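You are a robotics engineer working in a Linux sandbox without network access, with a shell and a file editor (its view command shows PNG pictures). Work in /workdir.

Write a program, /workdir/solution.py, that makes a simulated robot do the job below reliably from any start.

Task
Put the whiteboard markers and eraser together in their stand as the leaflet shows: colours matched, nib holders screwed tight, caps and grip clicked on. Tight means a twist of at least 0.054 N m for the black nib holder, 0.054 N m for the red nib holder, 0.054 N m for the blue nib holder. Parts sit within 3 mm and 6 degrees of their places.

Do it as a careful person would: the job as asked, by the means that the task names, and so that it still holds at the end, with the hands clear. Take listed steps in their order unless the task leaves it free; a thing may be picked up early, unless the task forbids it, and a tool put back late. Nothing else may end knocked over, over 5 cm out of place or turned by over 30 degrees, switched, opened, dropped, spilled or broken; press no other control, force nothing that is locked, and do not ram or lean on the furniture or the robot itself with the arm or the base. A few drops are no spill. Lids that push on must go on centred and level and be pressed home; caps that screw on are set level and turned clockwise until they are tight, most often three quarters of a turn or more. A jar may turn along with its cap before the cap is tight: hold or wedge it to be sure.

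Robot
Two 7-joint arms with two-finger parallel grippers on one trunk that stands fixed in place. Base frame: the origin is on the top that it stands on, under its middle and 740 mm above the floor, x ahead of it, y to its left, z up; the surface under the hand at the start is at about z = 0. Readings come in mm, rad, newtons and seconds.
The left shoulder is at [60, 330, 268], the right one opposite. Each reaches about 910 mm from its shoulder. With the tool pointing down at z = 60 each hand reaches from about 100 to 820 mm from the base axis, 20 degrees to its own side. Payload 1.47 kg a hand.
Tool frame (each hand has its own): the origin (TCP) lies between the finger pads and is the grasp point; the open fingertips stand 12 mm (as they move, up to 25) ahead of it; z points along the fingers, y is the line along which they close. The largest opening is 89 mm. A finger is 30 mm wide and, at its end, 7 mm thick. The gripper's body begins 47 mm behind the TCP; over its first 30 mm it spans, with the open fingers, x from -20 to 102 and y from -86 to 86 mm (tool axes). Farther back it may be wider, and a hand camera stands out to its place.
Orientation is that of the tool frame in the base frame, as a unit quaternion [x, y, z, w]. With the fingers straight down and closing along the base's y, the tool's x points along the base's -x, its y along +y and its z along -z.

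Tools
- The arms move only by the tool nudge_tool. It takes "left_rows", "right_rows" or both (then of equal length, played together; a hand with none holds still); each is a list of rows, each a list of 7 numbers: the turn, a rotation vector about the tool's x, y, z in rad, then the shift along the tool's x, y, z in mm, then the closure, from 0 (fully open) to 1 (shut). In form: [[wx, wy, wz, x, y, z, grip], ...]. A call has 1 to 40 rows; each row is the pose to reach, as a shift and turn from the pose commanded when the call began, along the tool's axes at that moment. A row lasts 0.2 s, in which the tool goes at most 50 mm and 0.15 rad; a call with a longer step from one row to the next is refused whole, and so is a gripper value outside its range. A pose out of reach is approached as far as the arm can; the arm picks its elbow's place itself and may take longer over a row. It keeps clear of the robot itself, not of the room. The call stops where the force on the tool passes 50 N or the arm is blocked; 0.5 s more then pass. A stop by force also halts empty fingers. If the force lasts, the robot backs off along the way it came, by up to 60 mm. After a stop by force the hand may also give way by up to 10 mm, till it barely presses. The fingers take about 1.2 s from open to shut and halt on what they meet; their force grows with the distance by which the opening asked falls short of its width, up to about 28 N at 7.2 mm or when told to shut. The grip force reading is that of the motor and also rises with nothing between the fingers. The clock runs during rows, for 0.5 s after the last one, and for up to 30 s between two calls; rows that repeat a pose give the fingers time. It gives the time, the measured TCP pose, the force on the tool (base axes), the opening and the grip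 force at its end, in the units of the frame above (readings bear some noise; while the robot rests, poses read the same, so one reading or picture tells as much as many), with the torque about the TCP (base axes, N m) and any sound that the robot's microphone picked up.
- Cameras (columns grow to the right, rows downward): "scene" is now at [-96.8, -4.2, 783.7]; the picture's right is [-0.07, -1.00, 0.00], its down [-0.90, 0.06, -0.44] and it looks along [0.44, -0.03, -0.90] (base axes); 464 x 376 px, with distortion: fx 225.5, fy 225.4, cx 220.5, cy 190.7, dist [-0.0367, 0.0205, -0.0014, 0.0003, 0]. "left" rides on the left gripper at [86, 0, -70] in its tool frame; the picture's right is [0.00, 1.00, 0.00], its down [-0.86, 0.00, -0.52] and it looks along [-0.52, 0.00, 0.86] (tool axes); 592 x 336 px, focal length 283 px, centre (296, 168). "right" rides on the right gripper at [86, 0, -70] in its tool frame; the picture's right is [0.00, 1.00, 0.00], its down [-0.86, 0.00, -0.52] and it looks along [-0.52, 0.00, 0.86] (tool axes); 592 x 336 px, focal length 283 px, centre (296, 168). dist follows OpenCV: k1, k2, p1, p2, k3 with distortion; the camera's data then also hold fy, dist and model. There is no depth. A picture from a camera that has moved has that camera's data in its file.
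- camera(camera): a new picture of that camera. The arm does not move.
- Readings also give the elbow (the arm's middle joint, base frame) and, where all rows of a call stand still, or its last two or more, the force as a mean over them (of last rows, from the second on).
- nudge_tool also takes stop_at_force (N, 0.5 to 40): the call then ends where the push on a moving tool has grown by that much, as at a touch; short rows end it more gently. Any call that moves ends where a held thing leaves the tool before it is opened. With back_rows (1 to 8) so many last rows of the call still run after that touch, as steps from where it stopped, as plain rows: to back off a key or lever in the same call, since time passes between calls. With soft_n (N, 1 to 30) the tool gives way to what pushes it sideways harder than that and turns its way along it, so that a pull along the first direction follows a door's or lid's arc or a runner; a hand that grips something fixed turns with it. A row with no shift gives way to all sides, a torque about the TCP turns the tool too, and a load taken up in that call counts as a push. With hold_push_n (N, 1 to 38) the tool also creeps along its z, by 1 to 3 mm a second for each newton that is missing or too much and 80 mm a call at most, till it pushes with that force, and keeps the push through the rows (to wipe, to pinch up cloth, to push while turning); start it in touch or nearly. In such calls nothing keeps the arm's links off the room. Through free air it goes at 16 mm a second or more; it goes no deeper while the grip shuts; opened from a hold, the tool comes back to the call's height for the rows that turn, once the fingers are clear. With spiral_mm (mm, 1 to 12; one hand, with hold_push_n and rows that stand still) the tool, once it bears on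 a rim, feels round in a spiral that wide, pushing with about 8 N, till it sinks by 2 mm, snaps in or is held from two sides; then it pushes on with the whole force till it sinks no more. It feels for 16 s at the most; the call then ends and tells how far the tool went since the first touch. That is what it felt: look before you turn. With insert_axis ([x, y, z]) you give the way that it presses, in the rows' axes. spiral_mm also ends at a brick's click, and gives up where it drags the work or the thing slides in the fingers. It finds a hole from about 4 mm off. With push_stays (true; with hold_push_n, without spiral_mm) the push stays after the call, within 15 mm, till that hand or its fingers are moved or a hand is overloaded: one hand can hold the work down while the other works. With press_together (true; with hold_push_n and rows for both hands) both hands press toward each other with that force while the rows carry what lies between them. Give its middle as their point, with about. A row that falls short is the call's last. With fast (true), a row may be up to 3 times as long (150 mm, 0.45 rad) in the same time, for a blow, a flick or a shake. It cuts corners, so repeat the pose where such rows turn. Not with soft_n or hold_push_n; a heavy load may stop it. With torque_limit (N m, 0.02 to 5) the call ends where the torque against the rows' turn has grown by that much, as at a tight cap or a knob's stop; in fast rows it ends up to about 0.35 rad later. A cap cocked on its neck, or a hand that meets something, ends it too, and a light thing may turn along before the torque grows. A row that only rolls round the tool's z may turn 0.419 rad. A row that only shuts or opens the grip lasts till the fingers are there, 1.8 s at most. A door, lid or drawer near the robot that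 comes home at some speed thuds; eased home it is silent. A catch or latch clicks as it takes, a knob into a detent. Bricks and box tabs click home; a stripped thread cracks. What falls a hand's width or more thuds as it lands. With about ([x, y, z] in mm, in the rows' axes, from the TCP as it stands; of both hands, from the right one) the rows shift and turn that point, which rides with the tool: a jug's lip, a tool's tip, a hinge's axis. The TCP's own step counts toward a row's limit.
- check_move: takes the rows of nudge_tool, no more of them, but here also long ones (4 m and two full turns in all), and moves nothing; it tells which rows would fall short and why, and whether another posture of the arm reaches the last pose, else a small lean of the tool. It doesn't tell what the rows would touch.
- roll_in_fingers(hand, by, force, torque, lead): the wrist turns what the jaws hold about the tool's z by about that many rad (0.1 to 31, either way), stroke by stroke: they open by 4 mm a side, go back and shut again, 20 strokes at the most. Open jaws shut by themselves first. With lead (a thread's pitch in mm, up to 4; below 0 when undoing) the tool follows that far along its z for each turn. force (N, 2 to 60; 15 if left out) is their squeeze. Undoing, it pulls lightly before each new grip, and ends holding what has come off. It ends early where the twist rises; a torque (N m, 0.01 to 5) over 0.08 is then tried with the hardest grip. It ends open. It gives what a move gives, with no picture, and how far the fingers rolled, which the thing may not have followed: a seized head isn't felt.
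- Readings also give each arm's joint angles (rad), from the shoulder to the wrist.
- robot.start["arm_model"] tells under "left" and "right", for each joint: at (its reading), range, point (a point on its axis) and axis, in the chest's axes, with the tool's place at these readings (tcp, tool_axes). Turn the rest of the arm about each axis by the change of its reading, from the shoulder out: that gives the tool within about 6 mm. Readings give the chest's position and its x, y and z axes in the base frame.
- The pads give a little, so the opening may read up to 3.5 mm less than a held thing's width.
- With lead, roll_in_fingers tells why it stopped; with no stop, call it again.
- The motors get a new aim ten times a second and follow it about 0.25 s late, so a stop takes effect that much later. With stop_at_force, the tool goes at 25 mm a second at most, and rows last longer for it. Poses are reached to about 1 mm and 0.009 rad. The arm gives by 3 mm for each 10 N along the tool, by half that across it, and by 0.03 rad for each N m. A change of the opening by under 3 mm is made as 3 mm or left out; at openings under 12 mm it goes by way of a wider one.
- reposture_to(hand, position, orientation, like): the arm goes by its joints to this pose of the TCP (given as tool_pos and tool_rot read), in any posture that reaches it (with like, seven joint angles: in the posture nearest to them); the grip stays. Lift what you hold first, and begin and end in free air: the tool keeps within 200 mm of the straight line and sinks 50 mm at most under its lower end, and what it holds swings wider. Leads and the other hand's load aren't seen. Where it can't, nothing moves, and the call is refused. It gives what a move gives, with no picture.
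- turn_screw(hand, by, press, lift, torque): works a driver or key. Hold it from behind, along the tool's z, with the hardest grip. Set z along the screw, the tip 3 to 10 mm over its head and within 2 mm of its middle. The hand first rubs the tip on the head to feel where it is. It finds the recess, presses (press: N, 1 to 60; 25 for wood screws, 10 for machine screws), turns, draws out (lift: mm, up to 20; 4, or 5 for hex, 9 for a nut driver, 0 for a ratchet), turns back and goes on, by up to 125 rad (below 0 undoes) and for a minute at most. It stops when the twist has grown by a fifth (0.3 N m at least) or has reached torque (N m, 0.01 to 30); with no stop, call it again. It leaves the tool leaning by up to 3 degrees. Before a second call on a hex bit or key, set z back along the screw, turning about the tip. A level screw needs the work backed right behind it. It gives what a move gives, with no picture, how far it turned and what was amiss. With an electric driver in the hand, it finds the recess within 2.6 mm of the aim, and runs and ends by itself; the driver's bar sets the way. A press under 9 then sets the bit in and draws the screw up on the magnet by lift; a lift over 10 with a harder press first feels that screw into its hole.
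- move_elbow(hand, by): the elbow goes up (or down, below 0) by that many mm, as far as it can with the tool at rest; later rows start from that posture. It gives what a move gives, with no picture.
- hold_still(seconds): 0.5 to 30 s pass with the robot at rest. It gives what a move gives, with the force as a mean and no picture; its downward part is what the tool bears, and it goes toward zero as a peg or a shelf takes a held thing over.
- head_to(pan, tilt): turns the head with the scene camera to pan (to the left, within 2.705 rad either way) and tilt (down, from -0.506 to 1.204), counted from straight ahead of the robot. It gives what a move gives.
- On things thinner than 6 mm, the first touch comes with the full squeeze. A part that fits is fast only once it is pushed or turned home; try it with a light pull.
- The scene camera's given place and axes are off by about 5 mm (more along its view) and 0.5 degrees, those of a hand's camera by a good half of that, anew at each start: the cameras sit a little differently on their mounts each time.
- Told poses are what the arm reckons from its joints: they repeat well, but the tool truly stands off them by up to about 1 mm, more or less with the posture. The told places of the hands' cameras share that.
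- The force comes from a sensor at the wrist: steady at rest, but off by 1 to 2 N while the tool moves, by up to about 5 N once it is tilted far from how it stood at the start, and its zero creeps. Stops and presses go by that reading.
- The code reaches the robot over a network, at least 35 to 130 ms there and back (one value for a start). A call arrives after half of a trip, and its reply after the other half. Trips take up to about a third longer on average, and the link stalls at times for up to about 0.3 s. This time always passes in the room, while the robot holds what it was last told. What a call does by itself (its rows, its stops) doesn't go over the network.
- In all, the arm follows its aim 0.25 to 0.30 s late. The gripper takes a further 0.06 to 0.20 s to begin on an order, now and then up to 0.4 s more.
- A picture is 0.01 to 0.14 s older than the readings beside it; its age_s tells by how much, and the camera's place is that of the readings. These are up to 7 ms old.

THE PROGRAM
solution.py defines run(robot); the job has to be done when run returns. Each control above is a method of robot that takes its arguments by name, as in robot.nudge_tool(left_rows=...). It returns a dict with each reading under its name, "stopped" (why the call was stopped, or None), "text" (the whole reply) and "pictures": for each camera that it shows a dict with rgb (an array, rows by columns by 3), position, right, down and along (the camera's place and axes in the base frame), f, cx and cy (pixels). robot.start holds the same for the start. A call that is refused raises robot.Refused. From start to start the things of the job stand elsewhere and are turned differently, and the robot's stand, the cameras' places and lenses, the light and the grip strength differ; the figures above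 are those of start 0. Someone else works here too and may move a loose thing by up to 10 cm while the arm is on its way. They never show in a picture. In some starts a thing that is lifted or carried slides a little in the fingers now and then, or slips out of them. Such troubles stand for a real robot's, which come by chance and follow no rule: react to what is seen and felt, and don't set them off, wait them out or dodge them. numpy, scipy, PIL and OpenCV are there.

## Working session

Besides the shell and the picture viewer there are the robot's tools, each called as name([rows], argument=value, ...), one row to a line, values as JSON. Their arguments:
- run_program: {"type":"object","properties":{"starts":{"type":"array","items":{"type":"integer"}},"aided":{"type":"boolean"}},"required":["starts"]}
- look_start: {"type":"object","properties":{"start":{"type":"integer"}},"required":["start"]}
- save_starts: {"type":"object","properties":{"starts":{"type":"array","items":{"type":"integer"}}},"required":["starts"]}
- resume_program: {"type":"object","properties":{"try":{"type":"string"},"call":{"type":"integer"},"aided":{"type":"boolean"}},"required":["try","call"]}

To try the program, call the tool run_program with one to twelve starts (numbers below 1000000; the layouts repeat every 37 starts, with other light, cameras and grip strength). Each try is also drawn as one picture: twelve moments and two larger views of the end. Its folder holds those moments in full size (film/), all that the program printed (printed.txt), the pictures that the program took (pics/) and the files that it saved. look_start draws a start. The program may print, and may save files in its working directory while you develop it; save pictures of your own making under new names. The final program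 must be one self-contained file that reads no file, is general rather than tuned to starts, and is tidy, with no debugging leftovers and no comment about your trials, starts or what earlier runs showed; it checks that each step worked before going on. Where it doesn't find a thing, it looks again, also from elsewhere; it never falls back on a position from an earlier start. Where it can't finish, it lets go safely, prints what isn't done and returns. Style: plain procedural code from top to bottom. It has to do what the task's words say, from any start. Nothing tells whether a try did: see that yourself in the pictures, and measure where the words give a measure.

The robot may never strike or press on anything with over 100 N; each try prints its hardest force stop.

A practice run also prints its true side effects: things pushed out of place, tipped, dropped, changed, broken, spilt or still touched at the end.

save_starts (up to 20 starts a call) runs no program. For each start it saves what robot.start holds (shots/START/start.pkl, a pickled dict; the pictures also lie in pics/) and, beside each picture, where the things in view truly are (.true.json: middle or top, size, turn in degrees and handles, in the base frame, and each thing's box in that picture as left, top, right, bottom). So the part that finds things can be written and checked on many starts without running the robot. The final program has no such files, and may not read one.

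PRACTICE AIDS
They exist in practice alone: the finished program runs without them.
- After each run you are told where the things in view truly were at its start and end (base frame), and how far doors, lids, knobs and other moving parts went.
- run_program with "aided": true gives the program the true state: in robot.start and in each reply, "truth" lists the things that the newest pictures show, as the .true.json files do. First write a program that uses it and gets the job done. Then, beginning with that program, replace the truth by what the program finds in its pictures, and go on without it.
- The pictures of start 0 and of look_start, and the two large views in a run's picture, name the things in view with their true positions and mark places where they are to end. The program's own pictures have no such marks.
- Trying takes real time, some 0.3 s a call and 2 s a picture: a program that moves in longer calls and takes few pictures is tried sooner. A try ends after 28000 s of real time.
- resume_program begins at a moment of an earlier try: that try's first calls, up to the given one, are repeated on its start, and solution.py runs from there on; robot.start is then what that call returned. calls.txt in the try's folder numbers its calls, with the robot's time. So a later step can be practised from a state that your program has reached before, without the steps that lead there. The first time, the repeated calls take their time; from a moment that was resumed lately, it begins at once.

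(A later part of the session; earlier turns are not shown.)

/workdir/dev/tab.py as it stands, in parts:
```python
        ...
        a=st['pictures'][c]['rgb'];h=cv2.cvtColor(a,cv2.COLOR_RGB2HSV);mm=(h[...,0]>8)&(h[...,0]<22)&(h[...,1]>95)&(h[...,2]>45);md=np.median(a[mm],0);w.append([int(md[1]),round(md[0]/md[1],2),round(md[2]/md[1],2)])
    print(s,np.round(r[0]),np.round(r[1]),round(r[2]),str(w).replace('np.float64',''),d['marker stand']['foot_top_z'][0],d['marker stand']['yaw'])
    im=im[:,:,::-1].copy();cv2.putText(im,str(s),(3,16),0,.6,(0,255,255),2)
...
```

resume_program(try="062_start897", call=61, aided=true)

```text
start 897: the program ran to its end; ended at 453 s after 210 calls; force stops 0; side effects: none; picture: runs/063_start897/film.png
truly, at the start (base frame, mm): marker stand middle [278.0, 74.0, 18.0], turned -94.0 degrees; black ink cartridge middle [289.0, 288.0, 49.0], turned -86.0 degrees; red marker barrel middle [233.0, 284.0, 48.0], turned -86.0 degrees; red ink cartridge middle [282.0, 398.0, 49.0], turned -86.0 degrees; blue ink cartridge middle [285.0, 343.0, 49.0], turned -86.0 degrees; felt pad middle [398.0, 186.0, 9.0], turned 5.0 degrees; black nib holder middle [112.0, -105.0, 9.0], turned 94.0 degrees; black marker cap middle [312.0, -197.0, 11.0], turned 72.0 degrees; red nib holder middle [276.0, -148.0, 9.0], turned -152.0 degrees; red marker cap middle [253.0, -357.0, 11.0], turned 24.0 degrees; blue nib holder middle [396.0, 42.0, 9.0], turned 91.0 degrees; blue marker cap middle [309.0, -269.0, 11.0], turned -161.0 degrees; eraser grip middle [385.0, -180.0, 10.0], turned -69.0 degrees; leaflet middle [610.0, 149.0, 133.0], turned -102.0 degrees; refill rack middle [257.0, 341.0, 15.0], turned -86.0 degrees
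truly, at the end (base frame, mm): marker stand middle [278.0, 74.0, 18.0], turned -94.0 degrees; black marker barrel middle [295.0, 193.0, 51.0], turned -1.0 degrees; black ink cartridge middle [289.0, 288.0, 49.0], turned -86.0 degrees; red marker barrel middle [233.0, 284.0, 48.0], turned -86.0 degrees; red ink cartridge middle [282.0, 398.0, 49.0], turned -86.0 degrees; blue marker barrel middle [226.0, 394.0, 48.0], turned -86.0 degrees; blue ink cartridge middle [285.0, 343.0, 49.0], turned -86.0 degrees; felt pad middle [140.0, -11.0, 9.0], turned 46.0 degrees; black nib holder middle [112.0, -105.0, 9.0], turned 94.0 degrees; black marker cap middle [312.0, -197.0, 11.0], turned 72.0 degrees; red nib holder middle [276.0, -148.0, 9.0], turned -152.0 degrees; red marker cap middle [253.0, -357.0, 11.0], turned 24.0 degrees; blue nib holder middle [396.0, 42.0, 9.0], turned 91.0 degrees; blue marker cap middle [309.0, -269.0, 11.0], turned -161.0 degrees; eraser grip middle [385.0, -180.0, 10.0], turned -69.0 degrees
black barrel True
```

resume_program(try="062_start890", call=182, aided=true)

```text
start 890: the program ran to its end; ended at 462 s after 78 calls; force stops 0; side effects: none; picture: runs/064_start890/film.png
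truly, at the start (base frame, mm): marker stand middle [262.0, 80.0, 18.0], turned -87.0 degrees; black marker barrel middle [245.0, 365.0, 48.0], turned -107.0 degrees; black ink cartridge middle [283.0, 297.0, 49.0], turned -107.0 degrees; red marker barrel middle [229.0, 313.0, 48.0], turned -107.0 degrees; red ink cartridge middle [314.0, 402.0, 49.0], turned -107.0 degrees; blue marker barrel middle [261.0, 418.0, 48.0], turned -107.0 degrees; blue ink cartridge middle [299.0, 350.0, 49.0], turned -107.0 degrees; felt pad middle [411.0, 86.0, 9.0], turned -159.0 degrees; black nib holder middle [204.0, -290.0, 9.0], turned -76.0 degrees; black marker cap middle [195.0, -205.0, 11.0], turned -133.0 degrees; red nib holder middle [261.0, -196.0, 9.0], turned 86.0 degrees; red marker cap middle [273.0, -307.0, 11.0], turned -6.0 degrees; blue nib holder middle [343.0, -353.0, 9.0], turned -92.0 degrees; eraser grip middle [413.0, -55.0, 10.0], turned 1.0 degrees; refill rack middle [272.0, 357.0, 15.0], turned -107.0 degrees; leaflet middle [604.0, -14.0, 133.0], turned -86.0 degrees
truly, at the end (base frame, mm): marker stand middle [262.0, 75.0, 18.0], turned -87.0 degrees; black marker barrel middle [264.0, 196.0, 51.0], turned -130.0 degrees; red marker barrel middle [266.0, 138.0, 51.0], turned -68.0 degrees; red ink cartridge middle [266.0, 137.0, 56.0], turned -54.0 degrees; blue marker barrel middle [269.0, 80.0, 51.0], turned -167.0 degrees; blue ink cartridge middle [299.0, 349.0, 49.0], turned -106.0 degrees; felt pad middle [381.0, 49.0, 9.0], turned -165.0 degrees; black nib holder middle [204.0, -290.0, 9.0], turned -76.0 degrees; black marker cap middle [195.0, -205.0, 11.0], turned -133.0 degrees; red nib holder middle [261.0, -196.0, 9.0], turned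 86.0 degrees; red marker cap middle [273.0, -307.0, 11.0], turned -6.0 degrees; blue nib holder middle [343.0, -353.0, 9.0], turned -92.0 degrees; eraser grip middle [413.0, -55.0, 10.0], turned 1.0 degrees
red cartridge True
```

resume_program(try="062_start893", call=42, aided=true)

```text
start 893: the program ran to its end; ended at 322 s after 143 calls; force stops 0; side effects: none; picture: runs/065_start893/film.png
truly, at the start (base frame, mm): marker stand middle [166.0, 21.0, 18.0], turned 64.0 degrees; black marker barrel middle [374.0, 229.0, 48.0], turned -86.0 degrees; black ink cartridge middle [434.0, 178.0, 49.0], turned -86.0 degrees; red marker barrel middle [378.0, 174.0, 48.0], turned -86.0 degrees; red ink cartridge middle [426.0, 288.0, 49.0], turned -86.0 degrees; blue marker barrel middle [370.0, 284.0, 48.0], turned -86.0 degrees; blue ink cartridge middle [430.0, 233.0, 49.0], turned -86.0 degrees; felt pad middle [331.0, -21.0, 9.0], turned 79.0 degrees; black nib holder middle [328.0, -121.0, 9.0], turned -152.0 degrees; black marker cap middle [235.0, -174.0, 11.0], turned -160.0 degrees; red nib holder middle [410.0, 85.0, 9.0], turned 120.0 degrees; red marker cap middle [362.0, -292.0, 11.0], turned 135.0 degrees; blue nib holder middle [254.0, -328.0, 9.0], turned -148.0 degrees; blue marker cap middle [298.0, -229.0, 11.0], turned 43.0 degrees; eraser grip middle [477.0, -219.0, 10.0], turned 22.0 degrees; refill rack middle [402.0, 231.0, 15.0], turned -86.0 degrees
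truly, at the end (base frame, mm): marker stand middle [165.0, 20.0, 18.0], turned 64.0 degrees; black marker barrel middle [106.0, -85.0, 51.0], turned 108.0 degrees; black ink cartridge middle [434.0, 178.0, 49.0], turned -86.0 degrees; red marker barrel middle [378.0, 174.0, 48.0], turned -86.0 degrees; red ink cartridge middle [426.0, 288.0, 49.0], turned -86.0 degrees; blue marker barrel middle [370.0, 284.0, 48.0], turned -86.0 degrees; blue ink cartridge middle [430.0, 233.0, 49.0], turned -86.0 degrees; felt pad middle [331.0, -21.0, 9.0], turned 79.0 degrees; black nib holder middle [328.0, -121.0, 9.0], turned -152.0 degrees; black marker cap middle [235.0, -174.0, 11.0], turned -160.0 degrees; red nib holder middle [410.0, 85.0, 9.0], turned 120.0 degrees; red marker cap middle [362.0, -292.0, 11.0], turned 135.0 degrees; blue nib holder middle [254.0, -328.0, 9.0], turned -148.0 degrees; blue marker cap middle [298.0, -229.0, 11.0], turned 43.0 degrees; eraser grip middle [477.0, -219.0, 10.0], turned 22.0 degrees
black barrel True
```

```bash
cd /workdir && for r in 063_start897 064_start890 065_start893; do echo "== $r"; grep -vE "^\S+ (pic|look|see|fit) " runs/$r/log.txt | sed 's/np.float64//g; s/  */ /g' | cut -c1-150 | head -70; done
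```

```text
== 063_start897
 99.0 ===== black barrel
 99.0 find black barrel spot [375. 150. 10.] doubt 1616
 100.3 picture 1 right
 100.3 follow stand [ 0.05 -0.43] 0.1 sup 0.98 agr 1.00 sight 0.38 r 308 steep 0.76
 100.3 follow rack [-0.43 1.37] -0.1 sup 0.80 agr 0.95 sight 0.46 r 334 steep 0.72
 100.3 shown black barrel 0.24
 100.3 hollow pad -0.78 -1.00
 100.3 noted pad ['[ 0.7 1.5 -2. ]'] r 264 oriented [0. 0. 1.]
 100.3 find black barrel spot [150. 150. 10.] doubt 1525
 102.3 picture 2 right
 102.3 follow stand [ 0.48 -1.05] -0.0 sup 0.90 agr 1.00 sight 0.96 r 279 steep 0.84
 102.3 follow rack [ 5. -2.29] 0.2 sup 0.71 agr 0.98 sight 0.11 r 280 steep 0.86
 102.3 noted blue nib holder ['[-0.2 2. 0.1]'] r 363 
 102.3 find black barrel spot [295.53 194.54 94. ] doubt 1449
 106.9 picture 3 right
 106.9 follow stand [ 1.29 -0.74] 0.1 sup 0.99 agr 0.98 sight 0.75 r 341 steep 0.85
 106.9 follow rack [ 0.74 -0.65] -0.1 sup 0.86 agr 0.97 sight 0.56 r 308 steep 0.96
 106.9 shown black barrel 0.41
 106.9 noted blue nib holder ['[-1.1 0. 0.1]'] r 405 
 106.9 noted black nib holder ['[-0.7 1.2 0.1]'] r 500 
 106.9 find black barrel spot [500. -50. 10.] doubt 1371
 113.2 picture 4 right
 113.2 follow stand [1.46 6.1 ] -0.0 sup 0.94 agr 0.98 sight 0.52 r 566 steep 0.52
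 113.2 noted grip ['[3.8 0. 0. ]'] r 408 [-0. 0. 1.]
 113.2 noted blue cap ['[ 5. 1.1 -0.5]'] r 450 
 113.2 noted red nib holder ['[ 5. -0.2 0.1]'] r 486 
 113.2 noted black cap ['[ 4.7 0.8 -0.5]'] r 452 
 113.2 find black barrel spot [200. 500. 10.] doubt 1157
 124.3 picture 5 left
 124.3 follow stand [-1.33 -1.4 ] -0.1 sup 1.00 agr 1.00 sight 0.23 r 711 steep 0.41
 124.3 follow rack [-2.32 0.36] -0.0 sup 0.76 agr 0.78 sight 0.93 r 487 steep 0.62
 124.3 find black barrel spot [ 150. -125. 10.] doubt 939
 131.2 picture 6 left
 131.2 follow stand [1.65 1.59] 0.1 sup 1.00 agr 1.00 sight 0.22 r 481 steep 0.75
 131.2 noted blue cap ['[ 2. -0.4 -0.5]'] r 403 
 131.2 noted red nib holder ['[ 0.9 -0.4 0.1]'] r 403 
 131.2 noted black nib holder ['[2.3 0.3 0.1]'] r 415 
 131.2 noted black cap ['[ 1.9 -0.3 -0.5]'] r 404 
 131.2 find black barrel spot [675. 450. 10.] doubt 835
 137.2 picture 7 left
 137.2 find black barrel spot [295.53 194.54 94. ] doubt 677
 147.5 picture 8 right
 147.5 follow stand [-0.32 0.2 ] 0.1 sup 1.00 agr 1.00 sight 0.81 r 345 steep 0.84
 147.5 follow rack [-1.36 0.8 ] -0.1 sup 0.86 agr 1.00 sight 0.88 r 316 steep 0.93
 147.5 shown black barrel 0.99
 147.5 shown black barrel 0.99
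 147.5 on end black barrel ['[ 0.2 34.1 33. ]']
 147.5 plan black barrel right (0.0, (0.46), (0.26))
 151.7 picture 9 right
 151.7 follow stand [-0.55 1.38] 0.1 sup 0.97 agr 1.00 sight 0.67 r 275 steep 0.61
 151.7 follow rack [0.06 1.44] -0.2 sup 0.78 agr 0.93 sight 0.32 r 238 steep 0.73
 151.7 shown black barrel 0.33
 151.7 noted blue nib holder ['[1.2 3.5 0.1]'] r 289 
 151.7 tracked black barrel 0.23076923076923078 0.7065217391304348
 151.7 find black barrel spot [375. 225. 10.] doubt 1614
 155.5 picture 10 right
 155.5 follow stand [ 0.29 -0.81] 0.1 sup 0.98 agr 1.00 sight 0.34 r 348 steep 0.67
 155.5 follow rack [ 0.18 -1.44] 0.2 sup 0.81 agr 1.00 sight 0.73 r 294 steep 0.82
 155.5 shown black barrel 0.36
 155.5 hollow pad -0.83 -0.93
 155.5 noted pad ['[-0.1 1.7 -2. ]'] r 283 oriented [-0. 0. 1.]
 155.5 find black barrel spot [150. 150. 10.] doubt 1542
 157.7 picture 11 right
 157.7 follow stand [ 0.85 -0.75] -0.1 sup 0.96 agr 1.00 sight 0.84 r 240 steep 0.80
 157.7 follow rack [0.44 1. ] -0.5 sup 0.83 agr 1.00 sight 0.27 r 236 steep 0.84
 157.7 shown black barrel 0.38
 157.7 find black barrel spot [296.22 194.18 94. ] doubt 1438
 160.0 picture 12 right
 160.0 follow stand [-1.13 0.42] 0.1 sup 0.99 agr 1.00 sight 0.78 r 337 steep 0.86
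 160.0 follow rack [-0.8 -0.27] 0.4 sup 0.87 agr 1.00 sight 0.95 r 330 steep 0.89
== 064_start890
 322.6 ===== red cartridge
 322.6 find red cartridge spot [375. 175. 10.] doubt 1647
 323.8 picture 1 left
 323.8 follow stand [ 1.64 -2.19] -0.0 sup 1.00 agr 0.99 sight 0.37 r 352 steep 0.53
 323.8 follow rack [ 1.83 -0.58] 0.1 sup 0.93 agr 0.96 sight 0.49 r 365 steep 0.53
 323.8 shown red cartridge 0.47
 323.8 hollow pad -0.93 -0.79
 323.8 noted pad ['[-0.2 -0.9 -2. ]'] r 273 oriented [ 0. -0. 1.]
 323.8 noted grip ['[ 0.4 -1. 0. ]'] r 351 [0. 0. 1.]
 323.8 noted red cartridge ['[-0.9 -0.6 -0. ]'] r 314 
 323.8 plan red cartridge None None
 328.1 picture 2 left
 328.1 follow stand [ 1.59 -1.63] 0.0 sup 0.99 agr 0.91 sight 0.26 r 264 steep 0.49
 328.1 hollow pad -0.62 -0.88
 328.1 noted pad ['[ 0.2 -0.8 -2. ]'] r 179 oriented [0. 0. 1.]
 328.1 hollow grip -0.29 -0.63
 328.1 noted grip ['[-0.1 -0.7 0. ]'] r 244 oriented [0. 0. 1.]
 333.9 gripped pad left 44.0 [ 0.29 0.02 -0.07] [-0.3 -0.6 -0.3]
 335.6 picture 3 left
 335.6 follow stand [ 1.54 -1.88] -0.0 sup 0.99 agr 0.95 sight 0.19 r 265 steep 0.49
 335.6 hollow grip -0.38 -0.64
 335.6 noted grip ['[-0. -1.1 0. ]'] r 246 oriented [0. 0. 1.]
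 335.6 noted red cartridge ['[-0.5 -1.1 -0. ]'] r 239 
 337.4 picture 4 left
 337.4 follow stand [ 1.55 -1.85] 0.0 sup 0.95 agr 0.97 sight 0.26 r 237 steep 0.55
 337.4 shown red cartridge 0.99
 337.4 hollow grip -0.41 -0.75
 337.4 noted grip ['[ 0.3 -1.4 0. ]'] r 208 oriented [0. 0. 1.]
 337.4 noted red cartridge ['[-0.3 -1.6 0. ]'] r 228 
 337.4 noted red nib holder ['[-0. -1.1 0.1]'] r 372 
 337.4 bare 0.000 7265.0
 346.1 laid pad [380. 50. 0.]
 346.1 plan red cartridge None (0.0, (0.17), (0.4))
 363.5 picture 5 right
 363.5 follow stand [ 0.26 -0.42] -0.1 sup 0.99 agr 0.96 sight 0.38 r 210 steep 0.57
 363.5 shown red cartridge 1.00
 363.5 hollow pad -0.67 -0.74
 363.5 noted pad ['[ 1.2 -0.1 -2. ]'] r 202 oriented [0. 0. 1.]
 363.5 noted red cartridge ['[ 1.3 0.6 -0. ]'] r 174 
 369.9 rake red cartridge [0.63 0.01 3.36] [ 0.2 -1.2 3.8] [31.81 31.83 0. ] [ 0. 0. -1.]
 371.1 raked red cartridge [-27.19 -26.31 3.36] [0.2 0.7 2.1]
 372.7 find red cartridge spot [375. 200. 10.] doubt 1644
 376.1 picture 6 right
 376.1 follow stand [ 0.28 -0.72] -0.1 sup 1.00 agr 0.86 sight 0.25 r 337 steep 0.68
 376.1 follow rack [-0.11 1.62] -0.1 sup 0.98 agr 0.86 sight 0.69 r 317 steep 0.75
 376.1 noted red cartridge ['[ 2.2 0.1 -0. ]'] r 302 
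 376.1 plan red cartridge None (0.0, (0.17), (0.4))
 380.6 picture 7 right
 380.6 follow stand [ 0.46 -0.4 ] -0.1 sup 0.99 agr 0.92 sight 0.36 r 202 steep 0.60
 380.6 follow rack [ 0.51 -0.79] 0.1 sup 1.00 agr 1.00 sight 0.26 r 275 steep 0.46
 380.6 noted red cartridge ['[ 1.3 -0.3 -0. ]'] r 174 
 387.2 rake red cartridge [ 0.05 -0.01 3.26] [ 0. -1.5 3.8] [31.98 31.66 0. ] [ 0. 0. -1.]
 389.2 raked red cartridge [-12.43 -11.57 3.66] [ 0.5 -0.3 2.6]
 390.8 find red cartridge spot [375. 200. 10.] doubt 1647
 394.1 picture 8 right
 394.1 follow stand [-0.37 1.07] -0.0 sup 0.98 agr 0.93 sight 0.16 r 337 steep 0.69
 394.1 follow rack [0.16 0.27] -0.1 sup 0.98 agr 0.85 sight 0.69 r 319 steep 0.74
 394.1 noted red cartridge ['[ 2.6 0.5 -0. ]'] r 293 
 394.1 plan red cartridge None (0.0, (0.17), (0.4))
 398.6 picture 9 right
 398.6 follow stand [-0.44 0.37] 0.2 sup 0.99 agr 0.96 sight 0.43 r 235 steep 0.55
 398.6 shown red cartridge 1.00
 398.6 noted blue cap ['[ 3.2 1.3 -0.5]'] r 379 
 398.6 noted red cartridge ['[ 2.1 -0.1 -0. ]'] r 182 
 404.2 gripped red cartridge right 12.0 [ 0.64 0.21 -0.14] [0.4 0. 0.1]
 409.0 picture 10 right
 409.0 noted red nib holder ['[2.1 1. 0.1]'] r 210 
 409.0 noted red cap ['[ 2.5 0.4 -0.5]'] r 272 
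 409.0 noted black nib holder ['[3.1 1. 0.1]'] r 292 
 409.0 bare 0.000 16528.0
== 065_start893
 66.1 ===== black barrel
 66.1 find black barrel spot [125. 250. 10.] doubt 1611
 82.8 picture 1 right
 82.8 follow stand [0.19 1.22] 0.0 sup 1.00 agr 1.00 sight 0.14 r 271 steep 0.69
 82.8 find black barrel spot [ 50. 425. 10.] doubt 1482
 98.6 picture 2 left
 98.6 find black barrel spot [106.43 -84.6 94. ] doubt 1404
 104.2 picture 3 left
 104.2 follow stand [2.32 0.37] -0.3 sup 1.00 agr 1.00 sight 0.79 r 346 steep 0.84
 104.2 noted blue nib holder ['[-1.5 0.6 0.1]'] r 418 
 104.2 noted blue cap ['[-0.4 1.3 -0.5]'] r 405 
 104.2 noted black cap ['[ 0. 1.1 -0.5]'] r 363 
 104.2 find black barrel spot [350. 100. 10.] doubt 1253
 107.4 picture 4 left
 107.4 follow stand [2.82 1.11] -0.3 sup 1.00 agr 1.00 sight 0.61 r 319 steep 0.93
 107.4 follow rack [1.67 2.18] -0.2 sup 0.83 agr 1.00 sight 0.98 r 485 steep 0.62
 107.4 noted pad ['[ 0.2 3.5 -2. ]'] r 358 [-0. 0. 1.]
 107.4 noted grip ['[-1.3 1.1 0. ]'] r 441 [0. 0. 1.]
 107.4 noted red nib holder ['[-0.1 0. 0.1]'] r 423 
 107.4 noted black nib holder ['[-0.9 1. 0.1]'] r 348 
 107.4 find black barrel spot [450. 450. 10.] doubt 1141
 111.6 picture 5 left
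 111.6 follow rack [-0.02 0.15] -0.0 sup 0.80 agr 0.99 sight 0.56 r 317 steep 0.95
 111.6 shown black barrel 0.00
 111.6 find black barrel spot [125. 625. 10.] doubt 947
 114.2 picture 6 left
 114.2 noted black barrel ['[ 1.7 43. 0.5]'] r 553 
 114.2 plan black barrel None None
 122.5 picture 7 left
 122.5 tracked black barrel 0.6388888888888888 0.6101694915254238
 122.5 noted black barrel ['[ 6.6 44.6 0.5]'] r 203 
 126.8 SHORT black barrel [-1.49 -9.79 7.82]
 128.4 plan black barrel None (1.16, (5.73), (5.73))
 135.2 picture 8 left
 135.2 tracked black barrel 0.6153846153846154 0.4006849315068493
 135.2 noted black barrel ['[ 7.1 41.7 0.5]'] r 180 
 140.0 rake black barrel [-0.19 -0.02 0.21] [-1.4 -0.1 0. ] [119.82 90.24 0. ] [-0.72 0.44 -0.54]
 141.4 raked black barrel [-106.91 -81.07 0.61] [-2.1 -0.9 2.2]
 143.6 find black barrel spot [100. 225. 10.] doubt 1610
 158.2 picture 9 right
 158.2 follow stand [-3.26 -0.07] 0.4 sup 1.00 agr 1.00 sight 0.27 r 275 steep 0.68
 158.2 find black barrel spot [275. 400. 10.] doubt 1494
 174.5 picture 10 left
 174.5 follow stand [2.66 3.24] -0.1 sup 0.99 agr 1.00 sight 0.26 r 510 steep 0.38
 174.5 follow rack [ 0.25 -1.46] 0.2 sup 0.83 agr 0.94 sight 0.44 r 267 steep 0.75
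 174.5 find black barrel spot [105.38 -84.59 94. ] doubt 1376
 179.6 picture 11 left
 179.6 follow stand [ 2.2 -0.92] -0.3 sup 1.00 agr 0.99 sight 1.00 r 363 steep 0.70
 179.6 noted grip ['[ 0.2 -1.6 0. ]'] r 561 [ 0. -0. 1.]
 179.6 noted blue nib holder ['[-1.4 -0.6 0.1]'] r 412 
 179.6 noted red cap ['[-2.5 -0. -0.5]'] r 475 
 179.6 find black barrel spot [ 0. 375. 10.] doubt 1230
 186.6 picture 12 left
 186.6 follow stand [-3.04 1.7 ] 1.2 sup 0.96 agr 1.00 sight 0.12 r 693 steep 0.43
 186.6 follow rack [ 0.81 -3.91] 0.5 sup 0.62 agr 0.78 sight 0.44 r 654 steep 0.46
 186.6 find black barrel spot [ 25. 100. 10.] doubt 1160
 199.6 picture 13 right
 199.6 follow stand [0.56 0.54] -0.1 sup 0.99 agr 1.00 sight 0.99 r 321 steep 0.91
 199.6 noted black barrel ['[-1. 2.1 0.5]'] r 376 
 199.6 plan black barrel right (0.0, (0.89), (0.58))
 209.8 picture 14 right
 209.8 tracked black barrel 0.6685714285714286 0.7608695652173914
 209.8 noted black barrel ['[-1.3 0. 0.5]'] r 179 
 216.0 gripped black barrel right 20.5 [ 0.78 -0.21 -0.3 ] [ 0.3 -0.3 0.3]
 217.8 hold black barrel [5.14 0.58 8.64] -41 w 20.5 nudge_tool
 221.0 hold black barrel [ 4.86 -0.24 8.34] -41 w 20.5 reposture_to
 222.7 hold black barrel [ 5.82 -0.26 7.61] -41 w 20.5 reposture_to
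 224.4 hold black barrel [5.28 0.48 7.82] -41 w 20.5 reposture_to
 224.4 picture 15 right
 224.4 follow rack [-0.72 3.15] 6.0 sup 0.52 agr 0.76 sight 0.46 r 256 steep 0.43
```

```bash
cd /workdir && for r in 063_start897 ; do echo "== $r"; grep -vE "^ *\S+ (picture|follow|noted|hollow|hold|tap) " runs/$r/log.txt | sed 's/np.float64//g; s/  */ /g' | cut -c1-130 | tail -n +20 | head -80; done
```

```text
== 063_start897
 113.2 noted grip ['[3.8 0. 0. ]'] r 408 [-0. 0. 1.]
 113.2 noted blue cap ['[ 5. 1.1 -0.5]'] r 450 
 113.2 noted red nib holder ['[ 5. -0.2 0.1]'] r 486 
 113.2 noted black cap ['[ 4.7 0.8 -0.5]'] r 452 
 113.2 find black barrel spot [200. 500. 10.] doubt 1157
 124.3 follow stand [-1.33 -1.4 ] -0.1 sup 1.00 agr 1.00 sight 0.23 r 711 steep 0.41
 124.3 follow rack [-2.32 0.36] -0.0 sup 0.76 agr 0.78 sight 0.93 r 487 steep 0.62
 124.3 find black barrel spot [ 150. -125. 10.] doubt 939
 131.2 follow stand [1.65 1.59] 0.1 sup 1.00 agr 1.00 sight 0.22 r 481 steep 0.75
 131.2 noted blue cap ['[ 2. -0.4 -0.5]'] r 403 
 131.2 noted red nib holder ['[ 0.9 -0.4 0.1]'] r 403 
 131.2 noted black nib holder ['[2.3 0.3 0.1]'] r 415 
 131.2 noted black cap ['[ 1.9 -0.3 -0.5]'] r 404 
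 131.2 find black barrel spot [675. 450. 10.] doubt 835
 137.2 find black barrel spot [295.53 194.54 94. ] doubt 677
 147.5 follow stand [-0.32 0.2 ] 0.1 sup 1.00 agr 1.00 sight 0.81 r 345 steep 0.84
 147.5 follow rack [-1.36 0.8 ] -0.1 sup 0.86 agr 1.00 sight 0.88 r 316 steep 0.93
 147.5 shown black barrel 0.99
 147.5 shown black barrel 0.99
 147.5 on end black barrel ['[ 0.2 34.1 33. ]']
 147.5 plan black barrel right (0.0, (0.46), (0.26))
 151.7 follow stand [-0.55 1.38] 0.1 sup 0.97 agr 1.00 sight 0.67 r 275 steep 0.61
 151.7 follow rack [0.06 1.44] -0.2 sup 0.78 agr 0.93 sight 0.32 r 238 steep 0.73
 151.7 shown black barrel 0.33
 151.7 noted blue nib holder ['[1.2 3.5 0.1]'] r 289 
 151.7 tracked black barrel 0.23076923076923078 0.7065217391304348
 151.7 find black barrel spot [375. 225. 10.] doubt 1614
 155.5 follow stand [ 0.29 -0.81] 0.1 sup 0.98 agr 1.00 sight 0.34 r 348 steep 0.67
 155.5 follow rack [ 0.18 -1.44] 0.2 sup 0.81 agr 1.00 sight 0.73 r 294 steep 0.82
 155.5 shown black barrel 0.36
 155.5 hollow pad -0.83 -0.93
 155.5 noted pad ['[-0.1 1.7 -2. ]'] r 283 oriented [-0. 0. 1.]
 155.5 find black barrel spot [150. 150. 10.] doubt 1542
 157.7 follow stand [ 0.85 -0.75] -0.1 sup 0.96 agr 1.00 sight 0.84 r 240 steep 0.80
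 157.7 follow rack [0.44 1. ] -0.5 sup 0.83 agr 1.00 sight 0.27 r 236 steep 0.84
 157.7 shown black barrel 0.38
 157.7 find black barrel spot [296.22 194.18 94. ] doubt 1438
 160.0 follow stand [-1.13 0.42] 0.1 sup 0.99 agr 1.00 sight 0.78 r 337 steep 0.86
 160.0 follow rack [-0.8 -0.27] 0.4 sup 0.87 agr 1.00 sight 0.95 r 330 steep 0.89
 160.0 shown black barrel 0.23
 160.0 shown black barrel 0.93
 160.0 shown black barrel 0.93
 160.0 on end black barrel ['[ 1.7 34.5 33. ]']
 160.0 hollow pad -0.87 -0.97
 160.0 noted pad ['[ 0.7 1.5 -2. ]'] r 326 oriented [-0. -0. 1.]
 160.0 plan black barrel right (0.0, (0.45), (0.24))
 164.9 follow stand [-0.45 1.31] 0.2 sup 0.88 agr 0.99 sight 0.75 r 264 steep 0.64
 164.9 follow rack [0.66 1.02] 0.5 sup 0.74 agr 0.92 sight 0.48 r 268 steep 0.65
 164.9 shown black barrel 0.20
 164.9 noted blue nib holder ['[1.8 2.7 0.1]'] r 263 
 164.9 tracked black barrel 0.32727272727272727 0.5978260869565217
 170.7 gripped black barrel right 0.0 [ 0.17 0.08 -0.1 ] [-0.3 0.4 -0.3]
 173.8 find black barrel spot [400. 250. 10.] doubt 1612
 188.2 follow stand [0.63 0.5 ] -0.1 sup 0.94 agr 0.98 sight 0.61 r 384 steep 0.50
 188.2 follow rack [0.31 0.95] 0.1 sup 0.72 agr 0.90 sight 0.14 r 375 steep 0.53
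 188.2 hollow pad -0.82 -0.81
 188.2 noted pad ['[ 0.7 0.5 -2. ]'] r 270 oriented [0. 0. 1.]
 188.2 noted black barrel ['[ 8.7 -0.2 0.5]'] r 321 
 188.2 plan black barrel None (0.0, (0.45), (0.24))
 192.7 follow stand [ 1.61 -0.28] -0.0 sup 0.96 agr 0.94 sight 0.36 r 285 steep 0.46
 192.7 hollow pad -0.61 -0.88
 192.7 noted pad ['[ 0.9 -0.3 -2. ]'] r 183 oriented [ 0. -0. 1.]
 192.7 noted blue nib holder ['[1.7 1.2 0.1]'] r 241 
 199.4 gripped pad left 44.0 [-0.16 0.36 0.23] [0.8 0.3 0.2]
 201.2 follow stand [ 1.09 -0.19] -0.1 sup 0.97 agr 0.96 sight 0.24 r 286 steep 0.46
 204.2 bare 0.000 6905.0
 212.7 laid pad [140. -10. 0.]
 212.7 plan black barrel None (0.0, (0.51), (0.37))
 217.5 follow stand [ 1.17 -1.3 ] -0.0 sup 0.99 agr 1.00 sight 0.63 r 233 steep 0.57
 217.5 noted blue nib holder ['[0.3 1.8 0.1]'] r 255 
 217.5 tracked black barrel 0.5592105263157895 0.5757575757575758
 217.5 noted black barrel ['[2.1 0.1 0.5]'] r 181 
 217.5 plan black barrel None (0.0, (0.51), (0.37))
 221.5 follow stand [-0. -0.21] -0.0 sup 0.99 agr 1.00 sight 0.71 r 234 steep 0.57
 221.5 tracked black barrel 0.7557251908396947 0.5077519379844961
 221.5 noted black barrel ['[0.4 0.1 0.5]'] r 184 
 228.3 rake black barrel [ 1.37 -0.24 2.1 ] [1. 1.2 5.9] [34.43 28.97 0. ] [ 0. 0. -1.]
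 230.8 raked black barrel [0.53 0.09 0.7 ] [ 0.6 0.2 -0.1]
 232.4 find black barrel spot [375. 225. 10.] doubt 1613
 236.3 follow stand [-0.82 1.16] 0.0 sup 0.96 agr 0.99 sight 0.65 r 381 steep 0.50
```

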